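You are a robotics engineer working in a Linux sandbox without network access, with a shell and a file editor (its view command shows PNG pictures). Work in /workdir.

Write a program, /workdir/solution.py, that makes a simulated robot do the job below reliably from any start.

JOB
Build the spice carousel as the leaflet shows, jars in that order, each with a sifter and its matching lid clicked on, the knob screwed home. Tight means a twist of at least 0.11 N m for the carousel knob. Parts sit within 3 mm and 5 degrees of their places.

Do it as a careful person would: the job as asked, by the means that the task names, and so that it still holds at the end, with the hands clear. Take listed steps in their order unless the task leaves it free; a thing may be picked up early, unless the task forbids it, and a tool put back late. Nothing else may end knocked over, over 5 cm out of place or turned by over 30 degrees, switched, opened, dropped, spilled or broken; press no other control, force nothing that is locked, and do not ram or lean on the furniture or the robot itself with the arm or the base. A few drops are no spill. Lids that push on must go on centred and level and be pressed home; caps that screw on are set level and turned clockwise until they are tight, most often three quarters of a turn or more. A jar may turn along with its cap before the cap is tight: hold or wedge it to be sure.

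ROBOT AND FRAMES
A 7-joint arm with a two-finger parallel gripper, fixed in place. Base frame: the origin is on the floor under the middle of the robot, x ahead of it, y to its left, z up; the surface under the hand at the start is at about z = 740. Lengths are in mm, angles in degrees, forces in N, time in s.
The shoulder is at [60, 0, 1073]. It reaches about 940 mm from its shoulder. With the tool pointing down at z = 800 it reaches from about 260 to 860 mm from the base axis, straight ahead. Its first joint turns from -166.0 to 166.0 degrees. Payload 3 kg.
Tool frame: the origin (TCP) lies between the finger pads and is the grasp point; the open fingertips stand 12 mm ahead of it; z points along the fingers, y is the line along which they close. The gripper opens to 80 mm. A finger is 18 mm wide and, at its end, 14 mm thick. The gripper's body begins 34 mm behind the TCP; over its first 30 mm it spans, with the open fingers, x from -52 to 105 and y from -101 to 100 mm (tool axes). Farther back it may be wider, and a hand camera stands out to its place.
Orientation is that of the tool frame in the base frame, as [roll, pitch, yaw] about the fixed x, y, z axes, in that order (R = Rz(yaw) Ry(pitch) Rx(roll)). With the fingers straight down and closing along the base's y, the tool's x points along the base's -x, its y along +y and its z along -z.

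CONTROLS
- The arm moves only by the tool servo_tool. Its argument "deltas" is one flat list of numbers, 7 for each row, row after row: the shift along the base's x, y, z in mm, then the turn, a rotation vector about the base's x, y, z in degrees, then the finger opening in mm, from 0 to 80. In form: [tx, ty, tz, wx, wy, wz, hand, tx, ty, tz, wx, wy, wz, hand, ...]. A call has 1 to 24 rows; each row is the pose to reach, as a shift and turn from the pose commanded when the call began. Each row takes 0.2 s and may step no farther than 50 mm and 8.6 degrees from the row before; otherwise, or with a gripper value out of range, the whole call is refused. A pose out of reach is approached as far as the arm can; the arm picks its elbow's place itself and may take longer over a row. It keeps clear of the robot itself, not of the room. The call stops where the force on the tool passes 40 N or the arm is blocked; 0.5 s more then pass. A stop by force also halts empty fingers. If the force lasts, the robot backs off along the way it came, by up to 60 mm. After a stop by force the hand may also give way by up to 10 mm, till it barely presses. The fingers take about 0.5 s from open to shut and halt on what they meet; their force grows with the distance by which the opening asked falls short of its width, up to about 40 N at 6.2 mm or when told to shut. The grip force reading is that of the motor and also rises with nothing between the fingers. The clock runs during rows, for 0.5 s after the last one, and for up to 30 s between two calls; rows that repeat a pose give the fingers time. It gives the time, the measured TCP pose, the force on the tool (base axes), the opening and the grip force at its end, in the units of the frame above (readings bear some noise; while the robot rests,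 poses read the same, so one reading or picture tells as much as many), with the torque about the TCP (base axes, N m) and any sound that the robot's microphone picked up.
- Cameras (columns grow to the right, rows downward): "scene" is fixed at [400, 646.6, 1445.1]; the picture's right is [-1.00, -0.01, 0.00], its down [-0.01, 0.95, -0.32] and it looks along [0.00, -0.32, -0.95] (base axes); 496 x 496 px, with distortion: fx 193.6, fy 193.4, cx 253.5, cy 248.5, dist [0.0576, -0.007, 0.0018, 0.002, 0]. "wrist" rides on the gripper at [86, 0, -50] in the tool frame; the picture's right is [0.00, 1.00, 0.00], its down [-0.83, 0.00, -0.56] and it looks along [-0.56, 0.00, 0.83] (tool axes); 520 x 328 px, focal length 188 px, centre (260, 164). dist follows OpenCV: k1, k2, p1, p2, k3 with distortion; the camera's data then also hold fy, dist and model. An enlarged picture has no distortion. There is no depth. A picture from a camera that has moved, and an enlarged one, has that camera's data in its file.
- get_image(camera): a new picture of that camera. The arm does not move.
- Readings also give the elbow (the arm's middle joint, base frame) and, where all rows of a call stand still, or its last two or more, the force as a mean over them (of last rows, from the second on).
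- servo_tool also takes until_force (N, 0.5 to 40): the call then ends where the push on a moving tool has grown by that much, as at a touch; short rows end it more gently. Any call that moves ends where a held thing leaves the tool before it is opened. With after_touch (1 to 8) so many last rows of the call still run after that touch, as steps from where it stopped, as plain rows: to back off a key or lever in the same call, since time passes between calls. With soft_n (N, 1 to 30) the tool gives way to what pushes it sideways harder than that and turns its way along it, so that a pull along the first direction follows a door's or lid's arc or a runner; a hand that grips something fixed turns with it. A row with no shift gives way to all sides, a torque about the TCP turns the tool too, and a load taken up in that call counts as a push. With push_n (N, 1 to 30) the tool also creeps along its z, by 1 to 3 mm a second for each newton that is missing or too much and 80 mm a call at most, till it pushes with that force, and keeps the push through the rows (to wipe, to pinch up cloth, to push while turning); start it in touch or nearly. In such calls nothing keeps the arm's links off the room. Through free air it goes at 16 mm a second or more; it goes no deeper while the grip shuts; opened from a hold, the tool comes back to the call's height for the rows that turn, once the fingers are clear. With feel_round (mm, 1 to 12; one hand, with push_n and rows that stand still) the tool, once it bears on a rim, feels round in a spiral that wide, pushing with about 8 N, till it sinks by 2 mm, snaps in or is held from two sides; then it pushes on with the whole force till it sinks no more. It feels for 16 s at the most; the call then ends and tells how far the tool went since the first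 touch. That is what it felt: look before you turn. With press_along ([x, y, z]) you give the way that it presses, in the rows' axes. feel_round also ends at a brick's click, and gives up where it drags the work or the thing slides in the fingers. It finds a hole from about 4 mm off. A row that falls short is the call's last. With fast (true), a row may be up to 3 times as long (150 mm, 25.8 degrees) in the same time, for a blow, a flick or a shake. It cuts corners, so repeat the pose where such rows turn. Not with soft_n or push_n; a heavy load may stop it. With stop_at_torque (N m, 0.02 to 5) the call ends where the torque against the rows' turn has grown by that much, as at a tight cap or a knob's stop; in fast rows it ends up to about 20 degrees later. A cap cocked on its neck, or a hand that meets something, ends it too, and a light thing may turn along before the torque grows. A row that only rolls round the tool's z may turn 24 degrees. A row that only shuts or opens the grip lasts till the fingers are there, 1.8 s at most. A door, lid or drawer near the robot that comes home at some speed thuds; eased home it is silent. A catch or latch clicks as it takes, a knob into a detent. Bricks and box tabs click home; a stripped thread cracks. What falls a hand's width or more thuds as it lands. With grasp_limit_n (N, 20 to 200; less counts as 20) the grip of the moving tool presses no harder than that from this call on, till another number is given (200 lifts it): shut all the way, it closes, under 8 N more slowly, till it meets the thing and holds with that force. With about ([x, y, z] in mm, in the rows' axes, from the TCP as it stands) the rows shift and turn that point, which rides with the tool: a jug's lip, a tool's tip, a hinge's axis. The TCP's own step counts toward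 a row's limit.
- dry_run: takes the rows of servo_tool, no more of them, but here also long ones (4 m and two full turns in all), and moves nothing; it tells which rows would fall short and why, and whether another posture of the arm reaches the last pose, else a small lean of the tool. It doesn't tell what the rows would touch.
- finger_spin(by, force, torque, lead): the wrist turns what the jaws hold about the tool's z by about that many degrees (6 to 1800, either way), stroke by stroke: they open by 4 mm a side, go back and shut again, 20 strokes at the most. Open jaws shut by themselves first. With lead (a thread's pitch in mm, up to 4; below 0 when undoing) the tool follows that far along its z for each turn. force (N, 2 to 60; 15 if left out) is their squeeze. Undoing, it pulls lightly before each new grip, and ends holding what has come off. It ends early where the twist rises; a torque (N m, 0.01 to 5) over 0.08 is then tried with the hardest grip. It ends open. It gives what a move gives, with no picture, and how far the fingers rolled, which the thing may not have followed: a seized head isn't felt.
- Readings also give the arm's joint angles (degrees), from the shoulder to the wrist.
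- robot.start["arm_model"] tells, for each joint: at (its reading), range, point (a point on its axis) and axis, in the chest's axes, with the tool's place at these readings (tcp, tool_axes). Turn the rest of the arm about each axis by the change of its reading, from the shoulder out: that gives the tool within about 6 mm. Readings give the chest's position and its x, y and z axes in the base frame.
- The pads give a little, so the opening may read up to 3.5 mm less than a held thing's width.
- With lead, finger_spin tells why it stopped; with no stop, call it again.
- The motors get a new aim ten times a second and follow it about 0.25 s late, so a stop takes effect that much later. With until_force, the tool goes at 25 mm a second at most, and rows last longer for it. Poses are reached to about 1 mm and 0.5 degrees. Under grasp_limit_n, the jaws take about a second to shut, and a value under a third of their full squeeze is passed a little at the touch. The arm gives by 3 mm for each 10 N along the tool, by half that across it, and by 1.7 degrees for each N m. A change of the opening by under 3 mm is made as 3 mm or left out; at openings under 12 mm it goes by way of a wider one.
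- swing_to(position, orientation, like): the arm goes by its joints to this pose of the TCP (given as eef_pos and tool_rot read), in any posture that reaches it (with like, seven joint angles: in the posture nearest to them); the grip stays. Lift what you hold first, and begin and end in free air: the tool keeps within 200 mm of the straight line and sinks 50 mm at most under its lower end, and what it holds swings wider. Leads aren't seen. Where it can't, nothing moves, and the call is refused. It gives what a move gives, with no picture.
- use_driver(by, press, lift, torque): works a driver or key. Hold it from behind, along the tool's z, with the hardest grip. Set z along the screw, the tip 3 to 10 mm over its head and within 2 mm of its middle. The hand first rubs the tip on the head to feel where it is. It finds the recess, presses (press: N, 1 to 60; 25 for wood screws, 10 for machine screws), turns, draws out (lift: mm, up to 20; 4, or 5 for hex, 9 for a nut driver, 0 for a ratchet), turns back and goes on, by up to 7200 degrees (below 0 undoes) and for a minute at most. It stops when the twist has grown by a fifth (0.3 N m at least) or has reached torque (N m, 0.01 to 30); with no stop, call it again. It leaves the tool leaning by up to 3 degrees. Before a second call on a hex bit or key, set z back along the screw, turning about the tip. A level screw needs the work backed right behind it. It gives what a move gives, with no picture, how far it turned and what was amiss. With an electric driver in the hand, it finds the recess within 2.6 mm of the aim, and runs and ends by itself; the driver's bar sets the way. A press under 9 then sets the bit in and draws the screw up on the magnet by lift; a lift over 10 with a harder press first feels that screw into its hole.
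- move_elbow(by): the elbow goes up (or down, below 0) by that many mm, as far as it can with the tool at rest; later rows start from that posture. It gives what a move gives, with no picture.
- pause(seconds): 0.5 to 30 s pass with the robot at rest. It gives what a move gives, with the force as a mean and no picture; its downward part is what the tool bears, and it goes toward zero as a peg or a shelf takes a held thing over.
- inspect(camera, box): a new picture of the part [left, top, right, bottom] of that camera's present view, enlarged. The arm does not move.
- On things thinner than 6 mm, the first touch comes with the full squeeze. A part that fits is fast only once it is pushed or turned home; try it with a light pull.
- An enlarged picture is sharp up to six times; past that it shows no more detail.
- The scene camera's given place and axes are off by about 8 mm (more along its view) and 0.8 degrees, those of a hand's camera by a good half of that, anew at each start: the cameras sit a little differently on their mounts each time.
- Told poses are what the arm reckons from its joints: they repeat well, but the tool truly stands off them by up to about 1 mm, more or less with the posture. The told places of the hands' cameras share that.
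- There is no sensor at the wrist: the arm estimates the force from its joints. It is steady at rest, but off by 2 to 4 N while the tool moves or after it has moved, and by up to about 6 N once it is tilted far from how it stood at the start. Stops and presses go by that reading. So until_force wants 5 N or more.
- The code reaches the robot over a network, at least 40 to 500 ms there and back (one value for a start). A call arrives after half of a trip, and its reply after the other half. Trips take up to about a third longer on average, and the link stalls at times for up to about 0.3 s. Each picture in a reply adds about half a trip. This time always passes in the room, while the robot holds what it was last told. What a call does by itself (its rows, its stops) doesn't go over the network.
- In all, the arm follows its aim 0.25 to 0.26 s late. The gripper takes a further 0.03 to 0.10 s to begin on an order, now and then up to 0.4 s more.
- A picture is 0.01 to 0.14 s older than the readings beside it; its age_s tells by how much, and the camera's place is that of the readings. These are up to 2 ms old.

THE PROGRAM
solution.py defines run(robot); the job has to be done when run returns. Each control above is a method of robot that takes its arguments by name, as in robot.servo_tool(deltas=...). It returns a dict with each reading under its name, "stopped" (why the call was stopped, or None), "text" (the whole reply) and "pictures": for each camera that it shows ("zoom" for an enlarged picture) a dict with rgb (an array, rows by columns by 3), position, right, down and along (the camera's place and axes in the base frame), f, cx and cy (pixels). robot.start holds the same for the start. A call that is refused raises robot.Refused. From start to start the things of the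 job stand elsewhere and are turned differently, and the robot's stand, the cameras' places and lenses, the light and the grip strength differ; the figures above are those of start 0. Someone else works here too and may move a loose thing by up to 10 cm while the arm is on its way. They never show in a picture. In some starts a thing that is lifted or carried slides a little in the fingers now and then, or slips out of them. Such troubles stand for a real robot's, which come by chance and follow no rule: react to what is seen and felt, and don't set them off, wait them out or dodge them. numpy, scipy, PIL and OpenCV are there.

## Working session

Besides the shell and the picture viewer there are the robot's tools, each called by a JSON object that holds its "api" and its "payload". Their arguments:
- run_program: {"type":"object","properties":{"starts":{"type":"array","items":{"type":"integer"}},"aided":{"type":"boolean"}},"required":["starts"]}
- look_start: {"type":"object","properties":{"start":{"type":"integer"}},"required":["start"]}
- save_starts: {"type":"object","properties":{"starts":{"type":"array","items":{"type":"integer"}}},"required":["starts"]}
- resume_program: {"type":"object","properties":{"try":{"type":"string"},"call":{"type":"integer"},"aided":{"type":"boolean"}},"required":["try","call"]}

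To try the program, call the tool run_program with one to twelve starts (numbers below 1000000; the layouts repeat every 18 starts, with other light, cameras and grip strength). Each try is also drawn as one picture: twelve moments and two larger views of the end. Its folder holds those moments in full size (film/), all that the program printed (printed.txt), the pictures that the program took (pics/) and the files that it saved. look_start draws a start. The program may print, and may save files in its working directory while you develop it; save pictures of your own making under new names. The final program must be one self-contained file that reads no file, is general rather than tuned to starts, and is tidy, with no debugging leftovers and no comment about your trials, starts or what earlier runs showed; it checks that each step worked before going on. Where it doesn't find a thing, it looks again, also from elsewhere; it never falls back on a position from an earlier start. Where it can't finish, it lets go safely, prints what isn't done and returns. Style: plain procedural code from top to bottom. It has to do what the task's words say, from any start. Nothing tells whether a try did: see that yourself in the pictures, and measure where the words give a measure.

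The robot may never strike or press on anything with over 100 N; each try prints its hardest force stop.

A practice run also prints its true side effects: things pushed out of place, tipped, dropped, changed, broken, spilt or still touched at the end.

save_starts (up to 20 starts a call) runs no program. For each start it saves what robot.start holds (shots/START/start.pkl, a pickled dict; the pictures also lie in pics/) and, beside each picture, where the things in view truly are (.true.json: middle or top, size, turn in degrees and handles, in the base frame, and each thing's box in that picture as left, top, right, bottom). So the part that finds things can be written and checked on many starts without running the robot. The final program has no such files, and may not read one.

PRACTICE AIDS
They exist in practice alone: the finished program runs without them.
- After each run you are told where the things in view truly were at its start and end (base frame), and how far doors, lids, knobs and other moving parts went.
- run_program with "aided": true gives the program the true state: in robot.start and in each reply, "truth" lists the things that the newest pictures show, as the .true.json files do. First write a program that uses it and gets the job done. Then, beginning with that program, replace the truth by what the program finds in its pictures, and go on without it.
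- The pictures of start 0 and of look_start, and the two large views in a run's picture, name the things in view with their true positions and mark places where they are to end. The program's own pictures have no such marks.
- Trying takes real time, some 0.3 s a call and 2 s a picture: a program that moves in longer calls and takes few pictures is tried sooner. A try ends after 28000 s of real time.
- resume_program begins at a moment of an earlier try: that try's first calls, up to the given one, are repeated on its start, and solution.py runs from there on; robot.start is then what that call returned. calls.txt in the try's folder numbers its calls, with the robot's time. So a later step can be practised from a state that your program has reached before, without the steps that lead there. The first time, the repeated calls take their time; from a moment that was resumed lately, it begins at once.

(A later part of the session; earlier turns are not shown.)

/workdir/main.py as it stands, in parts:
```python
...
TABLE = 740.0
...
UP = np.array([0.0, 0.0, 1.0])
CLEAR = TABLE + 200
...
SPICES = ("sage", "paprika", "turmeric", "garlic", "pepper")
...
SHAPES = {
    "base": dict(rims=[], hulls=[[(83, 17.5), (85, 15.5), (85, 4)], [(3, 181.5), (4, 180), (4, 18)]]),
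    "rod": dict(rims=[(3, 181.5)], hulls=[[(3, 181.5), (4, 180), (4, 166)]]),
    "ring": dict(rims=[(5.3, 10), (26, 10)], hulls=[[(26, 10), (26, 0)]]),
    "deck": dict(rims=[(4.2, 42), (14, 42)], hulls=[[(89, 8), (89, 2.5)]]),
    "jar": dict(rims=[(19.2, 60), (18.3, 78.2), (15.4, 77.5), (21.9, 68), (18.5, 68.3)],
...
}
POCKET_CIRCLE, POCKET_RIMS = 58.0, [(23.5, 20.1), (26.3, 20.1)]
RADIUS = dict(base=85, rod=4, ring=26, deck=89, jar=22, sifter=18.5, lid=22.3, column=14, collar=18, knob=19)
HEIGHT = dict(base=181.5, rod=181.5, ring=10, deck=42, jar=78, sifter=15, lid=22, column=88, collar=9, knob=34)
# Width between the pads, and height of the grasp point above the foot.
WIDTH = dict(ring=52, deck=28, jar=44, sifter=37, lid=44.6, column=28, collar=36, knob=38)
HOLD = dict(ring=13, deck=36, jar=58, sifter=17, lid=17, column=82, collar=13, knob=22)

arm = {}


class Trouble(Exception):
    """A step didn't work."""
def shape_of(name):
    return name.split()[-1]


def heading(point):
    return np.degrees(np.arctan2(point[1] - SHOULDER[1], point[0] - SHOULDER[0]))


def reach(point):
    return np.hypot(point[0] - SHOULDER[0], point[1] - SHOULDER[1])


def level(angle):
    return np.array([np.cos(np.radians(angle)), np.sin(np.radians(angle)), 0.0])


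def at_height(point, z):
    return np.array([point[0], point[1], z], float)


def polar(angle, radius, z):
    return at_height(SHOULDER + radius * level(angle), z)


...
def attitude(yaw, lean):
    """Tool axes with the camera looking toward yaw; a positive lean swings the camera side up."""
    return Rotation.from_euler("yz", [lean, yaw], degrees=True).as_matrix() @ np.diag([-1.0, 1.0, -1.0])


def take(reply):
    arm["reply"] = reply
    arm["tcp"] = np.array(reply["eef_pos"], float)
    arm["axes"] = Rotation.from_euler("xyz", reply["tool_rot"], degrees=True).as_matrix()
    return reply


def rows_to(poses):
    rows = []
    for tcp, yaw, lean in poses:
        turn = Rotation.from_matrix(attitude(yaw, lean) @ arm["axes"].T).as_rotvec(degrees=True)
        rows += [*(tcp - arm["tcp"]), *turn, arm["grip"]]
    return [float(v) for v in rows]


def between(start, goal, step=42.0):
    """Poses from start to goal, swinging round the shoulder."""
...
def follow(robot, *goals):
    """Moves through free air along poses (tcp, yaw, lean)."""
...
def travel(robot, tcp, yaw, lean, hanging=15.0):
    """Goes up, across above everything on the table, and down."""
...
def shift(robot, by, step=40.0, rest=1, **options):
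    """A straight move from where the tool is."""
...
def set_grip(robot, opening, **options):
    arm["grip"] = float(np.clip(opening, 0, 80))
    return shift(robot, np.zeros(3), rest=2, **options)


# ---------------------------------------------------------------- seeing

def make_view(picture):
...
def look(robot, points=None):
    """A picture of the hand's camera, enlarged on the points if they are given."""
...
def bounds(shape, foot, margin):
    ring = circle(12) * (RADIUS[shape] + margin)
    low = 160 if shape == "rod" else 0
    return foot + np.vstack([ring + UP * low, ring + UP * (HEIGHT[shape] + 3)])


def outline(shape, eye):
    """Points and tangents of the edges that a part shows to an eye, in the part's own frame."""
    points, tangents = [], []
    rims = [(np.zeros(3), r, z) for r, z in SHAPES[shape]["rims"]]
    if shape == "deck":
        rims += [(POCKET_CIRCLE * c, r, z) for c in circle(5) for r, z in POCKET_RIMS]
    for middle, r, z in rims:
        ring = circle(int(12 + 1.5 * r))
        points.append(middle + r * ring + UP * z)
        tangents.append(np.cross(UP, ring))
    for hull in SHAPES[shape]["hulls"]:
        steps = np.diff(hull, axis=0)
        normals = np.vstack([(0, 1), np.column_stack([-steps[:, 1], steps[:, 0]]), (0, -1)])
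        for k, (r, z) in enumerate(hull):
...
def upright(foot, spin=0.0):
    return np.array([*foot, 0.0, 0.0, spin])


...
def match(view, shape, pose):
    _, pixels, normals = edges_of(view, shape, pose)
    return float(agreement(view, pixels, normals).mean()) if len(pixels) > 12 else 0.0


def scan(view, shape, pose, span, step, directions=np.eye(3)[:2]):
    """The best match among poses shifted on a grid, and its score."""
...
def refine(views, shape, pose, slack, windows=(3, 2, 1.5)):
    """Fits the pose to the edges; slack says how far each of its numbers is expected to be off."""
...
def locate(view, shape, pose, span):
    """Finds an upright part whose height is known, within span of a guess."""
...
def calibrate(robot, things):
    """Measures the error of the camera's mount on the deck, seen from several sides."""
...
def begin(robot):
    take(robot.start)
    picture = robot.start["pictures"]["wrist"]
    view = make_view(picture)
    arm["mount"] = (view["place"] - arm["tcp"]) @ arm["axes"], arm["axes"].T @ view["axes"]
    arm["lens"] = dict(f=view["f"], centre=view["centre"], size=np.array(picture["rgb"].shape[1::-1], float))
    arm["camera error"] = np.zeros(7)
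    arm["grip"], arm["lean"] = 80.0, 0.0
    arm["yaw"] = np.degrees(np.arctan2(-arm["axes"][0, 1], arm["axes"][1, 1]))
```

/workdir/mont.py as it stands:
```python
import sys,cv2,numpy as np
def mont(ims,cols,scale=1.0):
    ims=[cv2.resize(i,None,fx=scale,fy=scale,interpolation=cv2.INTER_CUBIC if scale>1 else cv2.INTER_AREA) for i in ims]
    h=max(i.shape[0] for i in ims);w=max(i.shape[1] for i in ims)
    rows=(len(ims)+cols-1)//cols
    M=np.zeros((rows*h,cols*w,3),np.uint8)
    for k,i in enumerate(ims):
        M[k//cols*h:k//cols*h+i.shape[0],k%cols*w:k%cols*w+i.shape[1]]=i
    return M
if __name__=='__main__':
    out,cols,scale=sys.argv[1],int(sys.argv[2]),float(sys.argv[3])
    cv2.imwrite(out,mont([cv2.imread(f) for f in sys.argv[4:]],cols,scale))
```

{"api": "run_program", "payload": {"starts": [1], "aided": true}}

```text
start 1: the program crashed; ended at 70 s after 33 calls; force stops 0; side effects: none; picture: runs/008_start1/film.png
truly, at the start (base frame, mm): carousel base middle [641.0, -21.0, 831.0], turned -87.0 degrees; glide ring middle [696.0, 147.0, 745.0], turned 165.0 degrees; carousel deck middle [529.0, 218.0, 761.0], turned -18.0 degrees; carousel column middle [796.0, 86.0, 784.0], turned 112.0 degrees; brass carousel collar middle [550.0, 453.0, 744.0], turned -1.0 degrees; sage spice jar middle [630.0, -309.0, 779.0], turned 13.0 degrees; spice sifter middle [709.0, -309.0, 747.0], turned -7.0 degrees; paprika spice jar middle [739.0, -582.0, 779.0], turned 133.0 degrees; spice sifter middle [785.0, -58.0, 747.0], turned 18.0 degrees; turmeric spice jar middle [764.0, -233.0, 779.0], turned 7.0 degrees; spice sifter middle [575.0, -395.0, 747.0], turned 51.0 degrees; garlic spice jar middle [681.0, -235.0, 779.0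], turned 121.0 degrees; spice sifter middle [393.0, -56.0, 747.0], turned -99.0 degrees; pepper spice jar middle [787.0, -151.0, 779.0], turned -134.0 degrees; spice sifter middle [467.0, -422.0, 747.0], turned -107.0 degrees; carousel knob middle [791.0, 248.0, 757.0], turned 156.0 degrees
truly, at the end (base frame, mm): carousel base middle [641.0, -21.0, 831.0], turned -87.0 degrees; glide ring middle [641.0, -21.0, 763.0], turned 150.0 degrees; carousel deck middle [529.0, 218.0, 761.0], turned -18.0 degrees; carousel column middle [796.0, 86.0, 784.0], turned 112.0 degrees; brass carousel collar middle [550.0, 453.0, 744.0], turned -1.0 degrees; sage spice jar middle [630.0, -309.0, 779.0], turned 13.0 degrees; spice sifter middle [709.0, -309.0, 747.0], turned -7.0 degrees; paprika spice jar middle [739.0, -582.0, 779.0], turned 133.0 degrees; spice sifter middle [785.0, -58.0, 747.0], turned 18.0 degrees; turmeric spice jar middle [764.0, -233.0, 779.0], turned 7.0 degrees; spice sifter middle [575.0, -395.0, 747.0], turned 51.0 degrees; garlic spice jar middle [681.0, -235.0, 779.0], turned 121.0 degrees; spice sifter middle [393.0, -56.0, 747.0], turned -99.0 degrees; pepper spice jar middle [787.0, -151.0, 779.0], turned -134.0 degrees; spice sifter middle [467.0, -422.0, 747.0], turned -107.0 degrees; carousel knob middle [791.0, 248.0, 757.0], turned 156.0 degrees
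ol_rot': [179.7, -40.0, 13.1], 'wrist_force': [-0.9, 0.2, 0.7], 'wrist_torque': [0.02, 0.02, -0.23], 'opening': 49.9, 'finger_force': 31.9}
held ring [-1.01  0.24 -1.67  0.16  0.24  0.  ] 0.87
rod [640.35 -20.73 740.     0.     0.     0.  ] 0.6603757653282168
above {'stopped': None, 'time': 51.5, 'eef_pos': [641.6, -21.4, 943.3], 'tool_rot': [-179.9, -40.0, -2.0], 'wrist_force': [-0.9, -0.4, 0.8], 'wrist_torque': [0.03, 0.09, 0.0], 'opening': 49.9, 'finger_force': 31.7}
[641.36608131 -20.96563978 943.1718302 ]
in {'stopped': None, 'time': 54.0, 'eef_pos': [641.4, -21.4, 928.2], 'tool_rot': [-179.9, -40.0, -2.0], 'wrist_force': [0.6, 0.6, -0.8], 'wrist_torque': [-0.04, 0.14, -0.05], 'opening': 49.9, 'finger_force': 31.9}
deep {'stopped': "stopped in row 19: the force on the tool changed by as much as was asked; the commanded pose now lies on the row's line, as far along as the tool got", 'time': 59.5, 'eef_pos': [641.5, -20.9, 824.4], 'tool_rot': [-179.7, -40.2, -2.1], 'wrist_force': [-1.4, -0.1, 0.2], 'wrist_torque': [0.01, 0.06, 0.13], 'opening': 49.9, 'finger_force': 32.1, 'stopped in row 19': "the force on the tool changed by as much as was asked; the commanded pose now lies on the row's line, as far along as the tool got"}
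open {'stopped': None, 'time': 61.9, 'eef_pos': [641.5, -20.9, 824.5], 'tool_rot': [-179.7, -40.2, -2.1], 'wrist_force': [-1.0, 0.1, 0.1], 'mean force': [-1.03, 0.08, 0.1], 'wrist_torque': [0.01, 0.09, 0.12], 'opening': 62.0, 'finger_force': 0.0}
up {'stopped': None, 'time': 63.7, 'eef_pos': [641.3, -21.5, 954.4], 'tool_rot': [-179.7, -40.2, -2.1], 'wrist_force': [-1.1, -0.1, 0.6], 'wrist_torque': [-0.04, 0.15, -0.08], 'opening': 62.0, 'finger_force': 0.1}
deck [528.5  218.17 740.     0.     0.   -35.15] 0.9
Traceback (most recent call last):
  File "solution.py", line 429, in run
    off,pose=pick(robot,things,name,heading(things[name])+180,40,hold)
             ~~~~^^^^^^^^^^^^^^^^^^^^^^^^^^^^^^^^^^^^^^^^^^^^^^^^^^^^^
  File "solution.py", line 418, in pick
    follow(robot,(pose[:3]+UP*(hold+30),yaw,lean))
    ~~~~~~^^^^^^^^^^^^^^^^^^^^^^^^^^^^^^^^^^^^^^^^
  File "solution.py", line 111, in follow
    raise Trouble(f"the arm didn't get through: {reply['stopped']}")
<run_path>.Trouble: the arm didn't get through: None
```

```bash
cd /workdir; head -14 runs/008_start1/printed.txt | cut -c1-330; cd runs/008_start1/pics; ls *.png | tr '\n' ' '; python3 /workdir/mont.py /workdir/v/a.png 3 1 $(ls *.png | tail -7 | head -6)
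```

```text
calib view [532.4 222.6 740.    0.    0.  -35.2] 0.93
calib view [533.5 215.  740.    0.    0.  -35.2] 0.91
calib view [525.  222.1 740.    0.    0.  -35.2] 0.88
calib view [525.3 215.  740.    0.    0.  -35.2] 0.86
calib view [523.6 215.  740.    0.    0.  -35.2] 0.9
calib [-3.2300e+00 -2.2400e+00 -2.6300e+00  3.9000e-01  1.6000e-01 -2.0000e-02
 -2.6000e-01  5.2858e+02  2.1843e+02 -3.5130e+01] [0.93, 0.91, 0.92, 0.9, 0.9] [[-0.1, 0.07], [-0.1, -0.21], [-0.03, 0.17], [0.51, -0.04], [-0.13, -0.01]]
ring [696.31 146.85 740.     0.     0.     0.  ] 0.82
down {'stopped': None, 'time': 41.1, 'eef_pos': [696.8, 146.7, 756.3], 'tool_rot': [179.7, -40.0, 13.0], 'wrist_force': [1.4, 0.3, -0.7], 'wrist_torque': [0.07, 0.19, 0.11], 'opening': 66.0, 'finger_force': 0.1}
shut {'stopped': None, 'time': 42.7, 'eef_pos': [696.8, 146.7, 756.3], 'tool_rot': [179.8, -40.0, 13.0], 'wrist_force': [1.4, 0.3, -0.7], 'mean force': [1.47, 0.29, -0.71], 'wrist_torque': [0.09, 0.18, 0.12], 'opening': 49.9, 'finger_force': 31.9}
lift {'stopped': None, 'time': 43.9, 'eef_pos': [697.1, 146.4, 795.7], 'tool_rot': [179.7, -40.0, 13.1], 'wrist_force': [-0.9, 0.2, 0.7], 'wrist_torque': [0.02, 0.02, -0.23], 'opening': 49.9, 'finger_force': 31.9}
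held ring [-1.01  0.24 -1.67  0.16  0.24  0.  ] 0.87
rod [640.35 -20.73 740.     0.     0.     0.  ] 0.6603757653282168
above {'stopped': None, 'time': 51.5, 'eef_pos': [641.6, -21.4, 943.3], 'tool_rot': [-179.9, -40.0, -2.0], 'wrist_force': [-0.9, -0.4, 0.8], 'wrist_torque': [0.03, 0.09, 0.0], 'opening': 49.9, 'finger_force': 31.7}
000_scene.png 000_wrist.png 002_zoom.png 005_zoom.png 009_zoom.png 012_zoom.png 015_zoom.png 018_zoom.png 025_zoom.png 026_zoom.png 034_wrist.png 035_zoom.png 038_wrist.png 041_zoom.png 
```

View /workdir/v/a.png

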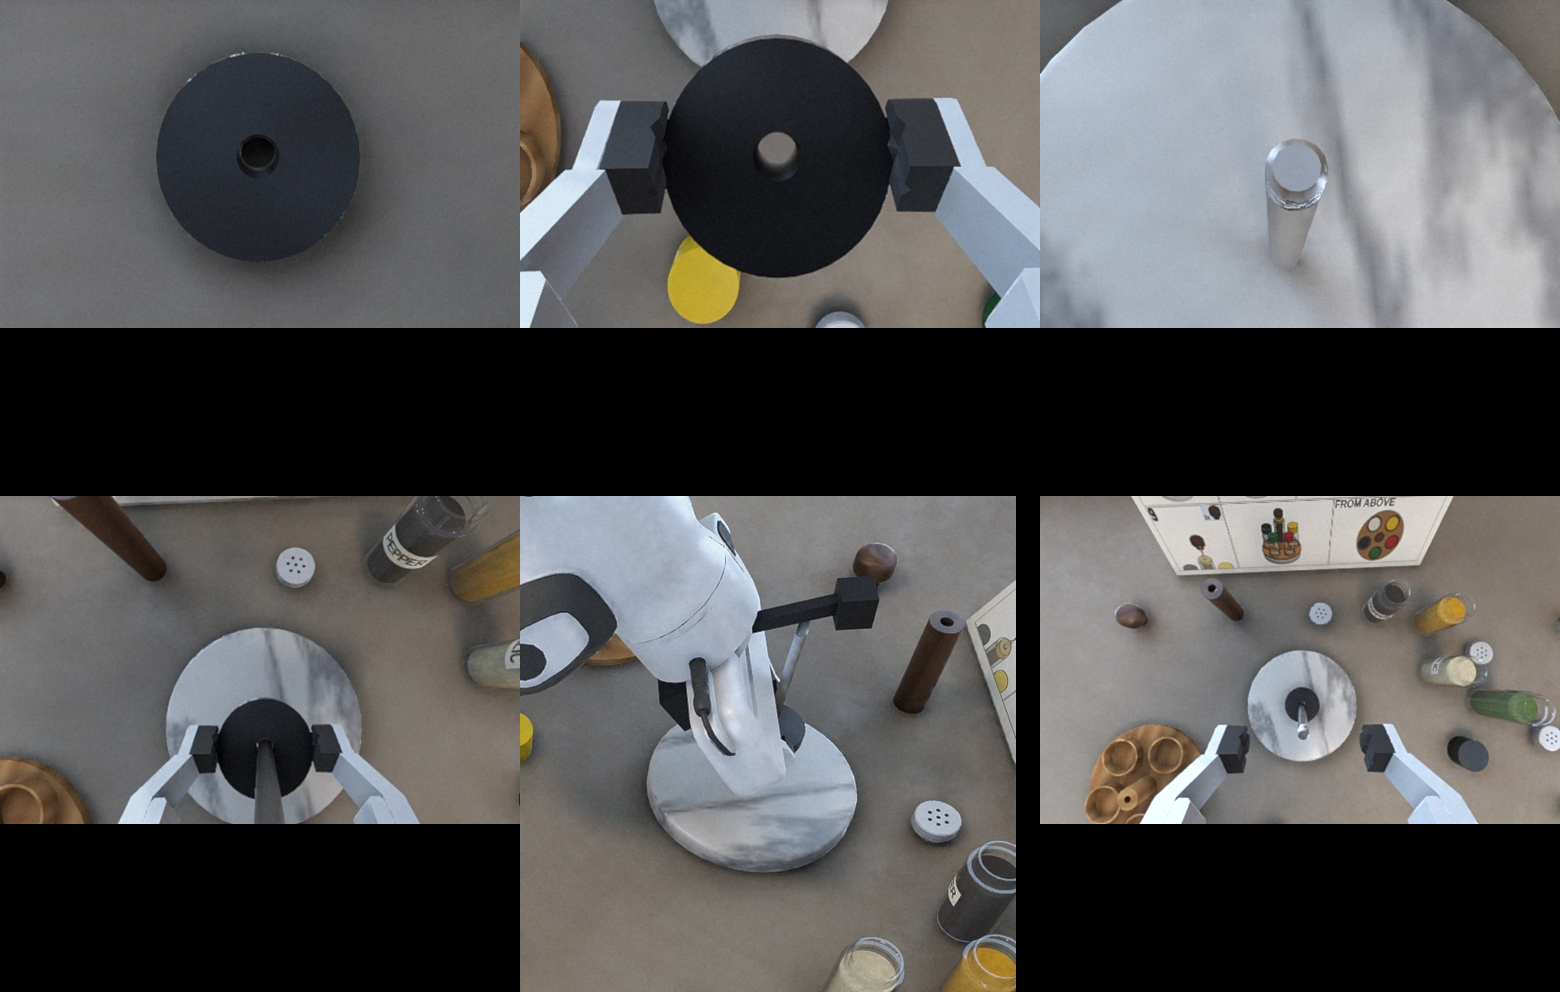

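```bash
cd /workdir
cat > exp2.py <<'E'

def dry(robot,tcp,yaw,lean):
    a=(arm['tcp'],arm['yaw'],arm['lean']);b=(at_height(tcp,960),yaw,lean)
    P=between(a,b);P=P[::-1][::max(1,len(P)//5)][::-1]+[(tcp,yaw,lean)]
    return robot.dry_run(deltas=rows_to(P))
def run(robot):
    begin(robot)
    travel(robot,polar(0,550,960),0,0)
    r=dry(robot,polar(0,460,756),180,40);print(r)
    r=dry(robot,polar(0,600,756),180,40);print(r)
    r=dry(robot,polar(0,900,756),180,40);print(r)
    r=dry(robot,polar(0,600,756),250,0);print(r)
E
cat main.py exp2.py > solution.py
```

```text
(no output)
```

{"api": "run_program", "payload": {"starts": [1]}}

```text
start 1: the program ran to its end; ended at 5 s after 5 calls; force stops 0; side effects: none; picture: runs/009_start1/film.png
truly, at the start (base frame, mm): carousel base middle [641.0, -21.0, 831.0], turned -87.0 degrees; glide ring middle [696.0, 147.0, 745.0], turned 165.0 degrees; carousel deck middle [529.0, 218.0, 761.0], turned -18.0 degrees; carousel column middle [796.0, 86.0, 784.0], turned 112.0 degrees; brass carousel collar middle [550.0, 453.0, 744.0], turned -1.0 degrees; sage spice jar middle [630.0, -309.0, 779.0], turned 13.0 degrees; spice sifter middle [709.0, -309.0, 747.0], turned -7.0 degrees; paprika spice jar middle [739.0, -582.0, 779.0], turned 133.0 degrees; spice sifter middle [785.0, -58.0, 747.0], turned 18.0 degrees; turmeric spice jar middle [764.0, -233.0, 779.0], turned 7.0 degrees; spice sifter middle [575.0, -395.0, 747.0], turned 51.0 degrees; garlic spice jar middle [681.0, -235.0, 779.0], turned 121.0 degrees; spice sifter middle [393.0, -56.0, 747.0], turned -99.0 degrees; pepper spice jar middle [787.0, -151.0, 779.0], turned -134.0 degrees; spice sifter middle [467.0, -422.0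, 747.0], turned -107.0 degrees; carousel knob middle [791.0, 248.0, 757.0], turned 156.0 degrees
truly, at the end (base frame, mm): carousel base middle [641.0, -21.0, 831.0], turned -87.0 degrees; glide ring middle [696.0, 147.0, 745.0], turned 165.0 degrees; carousel deck middle [529.0, 218.0, 761.0], turned -18.0 degrees; carousel column middle [796.0, 86.0, 784.0], turned 112.0 degrees; brass carousel collar middle [550.0, 453.0, 744.0], turned -1.0 degrees; sage spice jar middle [630.0, -309.0, 779.0], turned 13.0 degrees; spice sifter middle [709.0, -309.0, 747.0], turned -7.0 degrees; paprika spice jar middle [739.0, -582.0, 779.0], turned 133.0 degrees; spice sifter middle [785.0, -58.0, 747.0], turned 18.0 degrees; turmeric spice jar middle [764.0, -233.0, 779.0], turned 7.0 degrees; spice sifter middle [575.0, -395.0, 747.0], turned 51.0 degrees; garlic spice jar middle [681.0, -235.0, 779.0], turned 121.0 degrees; spice sifter middle [393.0, -56.0, 747.0], turned -99.0 degrees; pepper spice jar middle [787.0, -151.0, 779.0], turned -134.0 degrees; spice sifter middle [467.0, -422.0, 747.0], turned -107.0 degrees; carousel knob middle [791.0, 248.0, 757.0], turned 156.0 degrees
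{'stopped': None, 'text': 'every row is in reach', 'every row is in reach': '', 'pictures': {}}
{'stopped': None, 'text': 'every row is in reach', 'every row is in reach': '', 'pictures': {}}
{'stopped': None, 'text': 'would fall short: row 7 (row 7: the arm is stretched; short by 40.0 mm and 0.0 degrees; no clear posture reaches the last pose from here)', 'would fall short': 'row 7 (row 7: the arm is stretched; short by 40.0 mm and 0.0 degrees; no clear posture reaches the last pose from here)', 'pictures': {}}
{'stopped': None, 'text': 'every row is in reach', 'every row is in reach': '', 'pictures': {}}
```

```bash
cd /workdir; tail -4 runs/008_start1/calls.txt; cat > exp2.py <<'E'

def note(tag):
    r=arm['reply']
    print(tag,r['eef_pos'],r['tool_rot'],r['joint angles'],r['elbow'],r['stopped'])
def run(robot):
    take(robot.start);arm['grip']=40.;arm['yaw']=205.;arm['lean']=40.
    note('start');print(robot.start['text'])
    g=np.array([528.5,218.2,740+67]);yaw=heading(g)+180
    print(robot.dry_run(deltas=rows_to(between((arm['tcp'],yaw,40),(g,yaw,40))))['text'])
    try: follow(robot,(g,yaw,40))
    except Trouble: pass
    print(arm['reply']['text'])
    follow(robot,(polar(0,550,960),180,30))
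    for z in (756,800,815):
      for lean in (0,10,20,30,35,40,45,50):
        r=robot.dry_run(deltas=rows_to([(polar(0,700,900),180,lean),(polar(0,960,z),180,lean)]))['text']
        print(z,lean,r[r.find('short by'):][:34])
E
cat main.py exp2.py > solution.py
```

```text
30 64.0 s get_image
31 67.2 s servo_tool
32 67.5 s inspect
33 69.9 s servo_tool
```

{"api": "resume_program", "payload": {"try": "008_start1", "call": 31}}

```text
start 1: the program ran to its end; ended at 78 s after 27 calls; force stops 0; side effects: none; picture: runs/010_start1/film.png
truly, at the start (base frame, mm): carousel base middle [641.0, -21.0, 831.0], turned -87.0 degrees; glide ring middle [696.0, 147.0, 745.0], turned 165.0 degrees; carousel deck middle [529.0, 218.0, 761.0], turned -18.0 degrees; carousel column middle [796.0, 86.0, 784.0], turned 112.0 degrees; brass carousel collar middle [550.0, 453.0, 744.0], turned -1.0 degrees; sage spice jar middle [630.0, -309.0, 779.0], turned 13.0 degrees; spice sifter middle [709.0, -309.0, 747.0], turned -7.0 degrees; paprika spice jar middle [739.0, -582.0, 779.0], turned 133.0 degrees; spice sifter middle [785.0, -58.0, 747.0], turned 18.0 degrees; turmeric spice jar middle [764.0, -233.0, 779.0], turned 7.0 degrees; spice sifter middle [575.0, -395.0, 747.0], turned 51.0 degrees; garlic spice jar middle [681.0, -235.0, 779.0], turned 121.0 degrees; spice sifter middle [393.0, -56.0, 747.0], turned -99.0 degrees; pepper spice jar middle [787.0, -151.0, 779.0], turned -134.0 degrees; spice sifter middle [467.0, -422.0, 747.0], turned -107.0 degrees; carousel knob middle [791.0, 248.0, 757.0], turned 156.0 degrees
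truly, at the end (base frame, mm): carousel base middle [641.0, -21.0, 831.0], turned -87.0 degrees; glide ring middle [641.0, -21.0, 763.0], turned 150.0 degrees; carousel deck middle [529.0, 218.0, 761.0], turned -18.0 degrees; carousel column middle [796.0, 86.0, 784.0], turned 112.0 degrees; brass carousel collar middle [550.0, 453.0, 744.0], turned -1.0 degrees; sage spice jar middle [630.0, -309.0, 779.0], turned 13.0 degrees; spice sifter middle [709.0, -309.0, 747.0], turned -7.0 degrees; paprika spice jar middle [739.0, -582.0, 779.0], turned 133.0 degrees; spice sifter middle [785.0, -58.0, 747.0], turned 18.0 degrees; turmeric spice jar middle [764.0, -233.0, 779.0], turned 7.0 degrees; spice sifter middle [575.0, -395.0, 747.0], turned 51.0 degrees; garlic spice jar middle [681.0, -235.0, 779.0], turned 121.0 degrees; spice sifter middle [393.0, -56.0, 747.0], turned -99.0 degrees; pepper spice jar middle [787.0, -151.0, 779.0], turned -134.0 degrees; spice sifter middle [467.0, -422.0, 747.0], turned -107.0 degrees; carousel knob middle [791.0, 248.0, 757.0], turned 156.0 degrees
start [529.7, 218.9, 867.8] [179.7, -39.9, 25.1] [23.2, 20.4, 2.3, 152.4, 2.1, -32.6, -182.1] [231.1, 77.1, 1340.0] None
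time: 67.2
eef_pos: [529.7, 218.9, 867.8]
tool_rot: [179.7, -39.9, 25.1]
wrist_force: [-1.4, 0.8, 0.5]
wrist_torque: [-0.14, -0.16, -0.1]
opening: 80.0
finger_force: 0.0
joint angles: [23.2, 20.4, 2.3, 152.4, 2.1, -32.6, -182.1]
elbow: [231.1, 77.1, 1340.0]
joints allow a turn about the tool's z of: [300.0, -30.0]
chest position: [0.0, -0.1, 1072.8]
chest axes: [[1.0, 0.0, 0.0], [0.0, 1.0, 0.0], [0.0, 0.0, 1.0]]
would fall short: row 1, 2 (row 1: joint 6 at its end (1 is at the shoulder); short by 28.0 mm and 1.0 degrees; another posture of the arm reaches the last pose)
time: 68.9
eef_pos: [529.6, 218.8, 865.0]
tool_rot: [179.7, -39.9, 25.1]
wrist_force: [-1.3, 0.2, 1.4]
wrist_torque: [-0.15, -0.05, -0.13]
opening: 40.0
finger_force: 0.0
joint angles: [23.2, 21.0, 2.3, 152.2, 2.1, -33.0, -182.1]
elbow: [233.0, 78.0, 1338.9]
out of reach, approached as far as the arm can: row 1 (row 1: joint 6 at its end (1 is at the shoulder); short by 28.0 mm and 1.0 degrees)
joints allow a turn about the tool's z of: [310.0, -30.0]
chest position: [0.0, -0.1, 1072.8]
chest axes: [[1.0, 0.0, 0.0], [0.0, 1.0, 0.0], [0.0, 0.0, 1.0]]
756 0 short by 175.0 mm and 0.0 degrees;
756 10 short by 138.0 mm and 0.0 degrees;
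756 20 short by 109.0 mm and 0.0 degrees;
756 30 short by 86.0 mm and 0.0 degrees; 
756 35 short by 78.0 mm and 0.0 degrees; 
756 40 short by 73.0 mm and 0.0 degrees; 
756 45 short by 69.0 mm and 0.0 degrees; 
756 50 short by 68.0 mm and 0.0 degrees; 
800 0 short by 164.0 mm and 0.0 degrees;
800 10 short by 128.0 mm and 0.0 degrees;
800 20 short by 98.0 mm and 0.0 degrees; 
800 30 short by 75.0 mm and 0.0 degrees; 
800 35 short by 67.0 mm and 0.0 degrees; 
800 40 short by 60.0 mm and 0.0 degrees; 
800 45 short by 56.0 mm and 0.0 degrees; 
800 50 short by 54.0 mm and 0.0 degrees; 
815 0 short by 161.0 mm and 0.0 degrees;
815 10 short by 126.0 mm and 0.0 degrees;
815 20 short by 95.0 mm and 0.0 degrees; 
815 30 short by 72.0 mm and 0.0 degrees; 
815 35 short by 63.0 mm and 0.0 degrees; 
815 40 short by 57.0 mm and 0.0 degrees; 
815 45 short by 53.0 mm and 0.0 degrees; 
815 50 short by 50.0 mm and 0.0 degrees;
```

```bash
cd /workdir
python3 - <<'E'
s=open('main.py').read()
s=s.replace('''"base": dict(rims=[], hulls=[[(83, 17.5), (85, 15.5), (85, 4)], [(3, 181.5), (4, 180), (4, 18)]]),''','''"base": dict(rims=[], hulls=[[(82.5, 18), (85, 15.5), (85, 4)], [(3, 181.5), (4, 180), (4, 18)]]),
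    "pocket": dict(rims=[(23.5, 20.1), (26.3, 20.1)], hulls=[]),''')
s=s.replace('POCKET_CIRCLE, POCKET_RIMS = 58.0, [(23.5, 20.1), (26.3, 20.1)]','POCKET_CIRCLE = 58.0').replace('for r, z in POCKET_RIMS','for r, z in SHAPES["pocket"]["rims"]')
s=s.replace('RADIUS = dict(base=85, rod=4,','RADIUS = dict(base=85, rod=4, pocket=26.3,').replace('HEIGHT = dict(base=181.5, rod=181.5,','HEIGHT = dict(base=181.5, rod=181.5, pocket=20,')
s=s.replace('''# ---------------------------------------------------------------- seeing
''','''# ---------------------------------------------------------------- choosing a posture

def linkage(angles):
    """The joints' points and axes and the tool's place and axes at these joint angles."""
    model = arm["model"]
    turn, offset, points, axes = np.eye(3), np.array(arm["reply"]["chest position"], float), [], []
    for point, axis, change in zip(model["point"], model["axis"], np.radians(angles - model["at"])):
        points.append(turn @ point + offset)
        axes.append(turn @ axis)
        step = cv2.Rodrigues(axes[-1] * change)[0]
        turn, offset = step @ turn, step @ (offset - points[-1]) + points[-1]
    return np.array(points), np.array(axes), turn @ model["tcp"] + offset, turn @ np.transpose(model["tool_axes"])


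def posture(tcp, yaw, lean):
    """The linkage that reaches a pose with the elbow up and no joint near its end, or None."""
    angles = np.array([heading(tcp), 20.0, 0.0, 115.0, 0.0, 45.0, heading(tcp) - yaw])
    goal, moving = attitude(yaw, lean), [0, 1, 3, 4, 5, 6]
    for _ in range(40):
        points, axes, place, tool = linkage(angles)
        miss = np.r_[tcp - place, 300 * cv2.Rodrigues(goal @ tool.T)[0].ravel()]
        if np.linalg.norm(miss) < 0.5:
            low, high = np.transpose(arm["model"]["range"])
            inside = (angles > low + 8).all() and (angles < high - 8).all() and angles[3] > 33
            return (points, axes) if inside else None
        jacobian = np.hstack([np.cross(axes, place - points), 300 * axes])[moving].T
        change = np.degrees(np.linalg.solve(jacobian.T @ jacobian + 30 * np.eye(6), jacobian.T @ miss))
        angles[moving] += change / max(1.0, np.abs(change).max() / 15)
    return None


def block(xs, ys, zs, radius=0.0):
    return np.array([(x, y, z, radius) for x in xs for y in ys for z in zs], float)


def hand_balls(tcp, yaw, lean, opening):
    """The fingers, palm, camera and its counterweight as balls (x, y, z, radius)."""
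    gap = opening / 2
    balls = np.vstack([
        block((-9, 0, 9), (-gap - 14, -gap, gap, gap + 14), (-8, 10)),
        block((-10, 0, 10), (-gap - 26, gap + 26), (-28,)),
        block((-21, 0, 21), np.linspace(-102, 102, 13), (-35,)),
        block((-31, 31), np.linspace(-104, 104, 13), (-90,)),
        block((-52, -40, -28), (-17, 0, 17), (-50, -97)),
        block((35, 50, 65, 80), (0,), (-84,), 10), block((80, 95, 108), (-15, 0, 15), (-50,)),
        block((121,), (-15, 15), (-82,)), block((0,), (0,), (-150, -205), 50), block((0,), (-65, 65), (-150,), 35)])
    balls[:, :3] = balls[:, :3] @ attitude(yaw, lean).T + tcp
    return balls


def forearm_balls(points, axes):
    line = np.linspace(points[4], points[3], 10)
    centres = np.vstack([line[:5] + side * axes[5] for side in (-75, 0, 75)] + [line[5:]])
    return np.column_stack([centres, np.full(len(centres), 57.0)])


def clearance(balls, posts):
    """The least gap between balls and upright posts (x, y, radius, top)."""
    aside = np.linalg.norm(balls[:, None, :2] - posts[:, :2], axis=2) - posts[:, 2]
    above = balls[:, 2:3] - posts[:, 3]
    gaps = np.hypot(np.maximum(aside, 0), np.maximum(above, 0)) + np.minimum(np.maximum(aside, above), 0)
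    return float((gaps - balls[:, 3:]).min())


def choose_attitude(tcp, leans, opening, posts, enough=18.0):
    """The (yaw, lean) at tcp that keeps the hand and forearm clear, with the gap that it leaves."""
    options = []
    for lean in leans:
        for turn in range(-105, 196, 15):
            yaw = heading(tcp) + turn
            balls = hand_balls(tcp, yaw, lean, opening)
            floor = (balls[:, 2] - balls[:, 3])[24:].min() - TABLE
            gap = min(clearance(balls, posts), 4 * floor, enough)
            options.append((0.25 * abs(lean) + 6 * (lean != 0) + 0.01 * abs(yaw - arm["yaw"]), gap, yaw, lean))
    best = None
    for cost, gap, yaw, lean in sorted(options, key=lambda o: o[0] - 2 * o[1]):
        if best and cost - 2 * gap >= best[0]:
            break
        links = posture(tcp, yaw, lean)
        if links and posture(at_height(tcp, max(CLEAR + 40, tcp[2])), yaw, lean):
            gap = min(gap, clearance(forearm_balls(*links), posts))
            if not best or cost - 2 * gap < best[0]:
                best = cost - 2 * gap, yaw, lean, gap
    return best[1:] if best else None


# ---------------------------------------------------------------- seeing
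''')
s=s.replace('''    arm["camera error"] = np.zeros(7)
''','''    arm["camera error"] = np.zeros(7)
    arm["model"] = {key: np.array(value) for key, value in robot.start["arm_model"].items()}
''')
open('main.py','w').write(s)
E
cat > t1.py <<'E'
import pickle,time,json
exec(open('main.py').read())
class R: pass
r=R();r.start=pickle.load(open('shots/1/start.pkl','rb'));begin(r)
print(arm['yaw'],linkage(np.array([23.2,21.0,2.3,152.2,2.1,-33.0,-182.1]))[2])
t=time.time()
for rr in (340,400,460,520,580,700,780,850,885):
    print(rr,[''.join('#' if posture(polar(0,rr,z),y,l) else '.' for y in range(-105,196,15)) for z,l in((756,0),(756,40),(835,40),(980,40))])
print(time.time()-t)
E
python3 t1.py
```

```text
0.1000000000000008 [529.46909283 218.00615591 864.1406343 ]
340 ['#####################', '##################...', '###################..', '###############......']
400 ['#####################', '##################...', '###################..', '###################..']
460 ['#####################', '##################...', '###################..', '####################.']
520 ['#####################', '###################..', '###################..', '####################.']
580 ['#####################', '###################..', '###################..', '####################.']
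700 ['#####################', '####.......#########.', '####.......#########.', '####.......#########.']
780 ['#####################', '#.............######.', '##...........#######.', '##...........#######.']
850 ['.....................', '................####.', '...............#####.', '...............#####.']
885 ['.....................', '...................#.', '.................###.', '................####.']
1.6348681449890137
```

```bash
cd /workdir; cat > work.py <<'E'


# ---------------------------------------------------------------- handling

def posts_of(things, without=None):
    """Everything that stands about as upright posts (x, y, radius, top)."""
    posts = list(room["leaflet"])
    for name, pose in things.items():
        shape = shape_of(name)
        tiers = {"base": [(85, 18), (4, 181.5)], "deck": [(89, 20), (14, 42)]}.get(shape, [(RADIUS[shape], HEIGHT[shape])])
        if name != without:
            posts += [(pose[0], pose[1], r, pose[2] + z) for r, z in tiers]
    return np.array(posts)


def hold_height(shape, lean):
    tips = FINGERTIP * np.cos(np.radians(lean)) + 9 * abs(np.sin(np.radians(lean)))
    return max(HOLD[shape], tips + 1.5)


def spread(shape):
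    return WIDTH[shape] + (10 if shape == "deck" else 14)


def holding(shape):
    return abs(arm["reply"]["opening"] - (WIDTH[shape] - 1.7)) < 3.5


def pick(robot, things, name, leans):
    """Grips a part and lifts it. Gives its pose in the hand: the foot's offset and the axes, in tool axes."""
    shape = shape_of(name)
    for _ in range(4):
        pose = things[name]
        choice = choose_attitude(pose[:3] + UP * hold_height(shape, max(leans)), leans, spread(shape), posts_of(things, name))
        print("pick", name, pose[:3].round(), round(reach(pose)), choice and np.round(choice, 1))
        if not choice or choice[2] < 0:
            raise Trouble(f"the {name} is out of reach")
        yaw, lean, _ = choice
        hold = hold_height(shape, lean)
        arm["grip"] = 80.0
        travel(robot, pose[:3] + UP * (hold + (150 if shape == "deck" else 85)), yaw, lean)
        found, score = locate(look(robot, bounds(shape, pose[:3], 14)), shape, pose, 12)
        print("  seen", (found - pose)[:2].round(1), round(score, 2))
        things[name] = found
        grasp = found[:3] + UP * hold
        arm["grip"] = spread(shape)
        follow(robot, (at_height(grasp, max(grasp[2] + 12, found[2] + HEIGHT[shape] + 20)), yaw, lean))
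        if shift(robot, grasp - arm["tcp"], step=5, until_force=9)["stopped"]:
            note("  bumped")
            shift(robot, UP * 60)
            continue
        set_grip(robot, 0)
        note("  shut")
        held = (found[:3] - arm["tcp"]) @ arm["axes"], found[5] - yaw
        if holding(shape):
            shift(robot, UP * 30, step=10)
            if holding(shape):
                return held
        set_grip(robot, spread(shape))
        shift(robot, UP * 60)
    raise Trouble(f"no grip on the {name}")


def let_go(robot, shape, rise):
    set_grip(robot, WIDTH[shape] + 9)
    shift(robot, UP * rise, step=20)


def bring_nearer(robot, things, name, held):
    """Sets a part that was taken with a leaning hand down where an upright hand reaches it."""
    shape, pose, lean = shape_of(name), things[name], arm["lean"]
    posts = posts_of(things, name)
    hold = -(arm["axes"] @ held[0])[2]
    spots = [polar(heading(pose) + a, r, TABLE) for a in range(-24, 25, 3) for r in range(600, 761, 20)]
    spots = [s for s in spots if cv2.pointPolygonTest(room["table"], (float(s[0]), float(s[1])), True) > -30]
    spots.sort(key=lambda s: 0.1 * np.linalg.norm(s - pose[:3]) - min(55, clearance(np.array([[*s, RADIUS[shape]]]), posts)))
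    for spot in spots[:12]:
        choice = choose_attitude(spot + UP * hold, [lean], spread(shape), posts)
        regrip = choose_attitude(spot + UP * HOLD[shape], [0], spread(shape), posts)
        if choice and regrip and min(choice[2], regrip[2]) > 6:
            travel(robot, spot + UP * (hold + 12), choice[0], lean, hold)
            shift(robot, UP * (spot[2] + hold - 0.5 - arm["tcp"][2]), step=3, until_force=7)
            things[name] = upright(at_height(arm["tcp"] + arm["axes"] @ held[0], TABLE))
            note("  staged")
            return let_go(robot, shape, 50)
    raise Trouble(f"no room to set the {name} down")


def fetch(robot, things, name):
    if shape_of(name) in ("ring", "deck"):
        return pick(robot, things, name, [ROD_LEAN])
    for _ in range(3):
        held = pick(robot, things, name, [0, 10, 20, 30, 38, 44])
        if arm["lean"] == 0:
            return held
        bring_nearer(robot, things, name, held)
    raise Trouble(f"no upright grip on the {name}")


def held_pose(robot, shape, held):
    """Where the part in the hand is now."""
    guess = upright(arm["tcp"] + arm["axes"] @ held[0], held[1] + arm["yaw"])
    view = look(robot, bounds(shape, guess[:3], 7))
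    pose = scan(view, shape, guess, 5, 0.35, np.array([level(arm["yaw"]), UP]))[0]
    pose = refine([view], shape, pose, [5, 5, 3, 2, 2, 3 * (shape == "deck")], (5, 3, 2, 1.5))
    print("  held", ((pose - guess)[:3] @ attitude(arm["yaw"], 0)).round(2), (np.r_[pose[3:5], 0] @ attitude(arm["yaw"], 0)).round(1), round(match(view, shape, pose), 2))
    return pose


def line_up(robot, things, name, held, target, goal, seat, entry):
    """Brings the held part's foot just over its target. Gives the target's pose and the foot's offset."""
    shape = shape_of(name)
    hold = -(arm["axes"] @ held[0])[2]
    lowest = at_height(goal, max(seat + hold, TABLE + 181.5 - ROD_ROOM if arm["lean"] else 0))
    posts = posts_of(things, name)
    posts = posts[(np.linalg.norm(posts[:, :2] - goal[:2], axis=1) > 8) | (posts[:, 2] > 30)]
    choice = choose_attitude(lowest, [arm["lean"]], WIDTH[shape] + 9, posts, 12)
    print("  place", choice and np.round(choice, 1))
    yaw, lean, _ = choice
    if lean:
        hover = at_height(goal, entry + 25 + hold) + level(yaw) * (RADIUS[shape] + 25)
    else:
        hover = at_height(goal, entry + hold + (25 if target == "rod" else 50)) + level(yaw) * (RADIUS[shape] - 10) * (target == "rod")
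    travel(robot, hover, yaw, lean, hold)
    part = held_pose(robot, shape, held)
    offset = part[:3] - arm["tcp"]
    found, score = locate(look(robot, bounds(target, goal[:3], 9)), target, goal, 6)
    print("  target", (found - goal)[:2].round(2), round(score, 2))
    over = at_height(found, entry + 4) - offset
    shift(robot, at_height(over, arm["tcp"][2]) - arm["tcp"], rest=0)
    shift(robot, over + UP * 2 - arm["tcp"], step=25)
    shift(robot, over - arm["tcp"])
    print("  over", (arm["tcp"] - over).round(2))
    return found, offset


def thread_on(robot, things, name, seat):
    """Slides a part with a bore down the rod."""
    shape = shape_of(name)
    held = fetch(robot, things, name)
    tip = TABLE + HEIGHT["rod"]
    rod, offset = line_up(robot, things, name, held, "rod", things["base"], seat, tip)
    things["base"] = rod
    floor = max(seat - offset[2] - 0.5, tip - ROD_ROOM if arm["lean"] else 0)
    shift(robot, UP * -min(16, arm["tcp"][2] - floor), step=2, until_force=7)
    note("  in")
    if arm["reply"]["stopped"]:
        take(robot.servo_tool(deltas=[0, 0, 0, 0, 0, 0, 0] * 4, push_n=8, feel_round=3, press_along=[0, 0, -1]))
        print(arm["reply"]["text"])
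    shift(robot, UP * (floor - arm["tcp"][2]), step=5, until_force=9)
    note("  deep")
    print("  foot", round(arm["tcp"][2] + offset[2] - seat, 1))
    things[name] = upright(at_height(rod, seat), held[1] + arm["yaw"])
    let_go(robot, shape, CLEAR + 20 - arm["tcp"][2])
    note("  up")


def pocket_pose(deck, number):
    return upright(deck[:3] + POCKET_CIRCLE * level(deck[5] + 72 * number))


def set_jar(robot, things, number):
    name = SPICES[number] + " jar"
    held = fetch(robot, things, name)
    deck = things["deck"]
    pocket, offset = line_up(robot, things, name, held, "pocket", pocket_pose(deck, number), deck[2] + 8, deck[2] + 20)
    shift(robot, UP * -18, step=2, until_force=7)
    note("  in")
    print("  foot", round(arm["tcp"][2] + offset[2] - deck[2] - 8, 1))
    things[name] = upright(at_height(pocket, deck[2] + 8))
    let_go(robot, "jar", 60)


def click_on(robot, things, name, number):
    shape = shape_of(name)
    held = fetch(robot, things, name)
    jar = things[SPICES[number] + " jar"]
    if shape == "sifter":
        seat, entry, target, goal = jar[2] + 71.5, jar[2] + 78, "jar", jar
    else:
        seat, entry, target, goal = jar[2] + 68, jar[2] + 86.5, "sifter", upright(jar[:3] + UP * 71.5)
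    found, offset = line_up(robot, things, name, held, target, goal, seat, entry)
    jar[:2] = found[:2]
    shift(robot, UP * (seat - entry - 6), step=2, until_force=7)
    note("  touch")
    print("  foot", round(arm["tcp"][2] + offset[2] - seat, 1))
    for force in (15, 28):
        take(robot.servo_tool(deltas=[0, 0, 0, 0, 0, 0, 0] * 8, push_n=force))
        note("  push")
        print("  foot", round(arm["tcp"][2] + offset[2] - seat, 1))
    things[name] = upright(at_height(found, seat))
    shift(robot, UP * 5)
    note("  eased")
    let_go(robot, shape, 60)


def screw_knob(robot, things, seat):
    held = fetch(robot, things, "knob")
    rod, offset = line_up(robot, things, "knob", held, "rod", things["base"], seat, TABLE + HEIGHT["rod"])
    shift(robot, UP * -20, step=2, until_force=6)
    note("  touch")
    print("  foot", round(arm["tcp"][2] + offset[2] - seat, 1))
E
cat > dev.py <<'E'


def note(tag):
    r=arm['reply']
    extra=[l for l in r['text'].split('\n') if l.split(':')[0] not in('time','eef_pos','tool_rot','wrist_force','wrist_torque','opening','finger_force','joint angles','elbow','chest position','chest axes','mean force',"joints allow a turn about the tool's z of")]
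    print(tag,'t',r['time'],r['eef_pos'],'F',r['wrist_force'],'open',r['opening'],r['finger_force'],[e[:70] for e in extra])
E
cat > exp3.py <<'E'


def truth_things(robot):
    seen=list(robot.start['truth'])
    for h in range(-60,101,20):
        axes=attitude(h,25)
        travel(robot,polar(h,540,TABLE+390)-axes@arm['mount'][0],h,25)
        seen+=robot.get_image(camera='wrist')['truth']
        seen+=robot.inspect(camera='wrist',box=[130,82,390,246])['truth']
    out={};n=0
    for t in seen:
        w=t['name'].split();k=w[-1]
        if k=='jar':k=w[0]+' jar'
        if k=='lid':k=dict(green='sage',red='paprika',yellow='turmeric',white='garlic',black='pepper').get(w[0],w[0])+' lid'
        if shape_of(k) not in RADIUS: print('other',t);continue
        if any(np.hypot(*(p[:2]-t['centre'][:2]))<5 for p in out.values()): continue
        if k=='sifter': n+=1;k=f'{n} sifter'
        out[k]=upright([*t['centre'][:2],TABLE])
        if k.endswith('lid'): print(t)
    return out
def run(robot):
    begin(robot)
    things=truth_things(robot)
    room['leaflet']=[];room['table']=cv2.convexHull(np.float32([p[:2] for p in things.values()]))
    calibrate(robot,things)
    thread_on(robot,things,'ring',TABLE+18)
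    thread_on(robot,things,'deck',TABLE+28)
    things['deck'],s=locate(look(robot,bounds('deck',things['deck'][:3],10)),'deck',things['deck'],4);print(things['deck'],s)
    for k in range(5): set_jar(robot,things,k)
    for k in range(5): click_on(robot,things,f'{k+1} sifter',k)
    for k in range(5): click_on(robot,things,f'{SPICES[k]} lid',k)
    thread_on(robot,things,'column',TABLE+70)
    thread_on(robot,things,'collar',TABLE+158)
    screw_knob(robot,things,TABLE+167)
E
python3 - <<'E'
s=open('main.py').read()
s=s.replace('arm = {}\n','''FINGERTIP = 12.0
# A hand that leans this far lets the rod pass between the palm and the camera, by this length.
ROD_LEAN, ROD_ROOM = 38, 100.0

arm = {}
room = {}
''')
s=s.replace('sifter=17, lid=17','sifter=18, lid=17')
open('main.py','w').write(s)
E
cat main.py work.py dev.py exp3.py > solution.py
```

```text
(no output)
```

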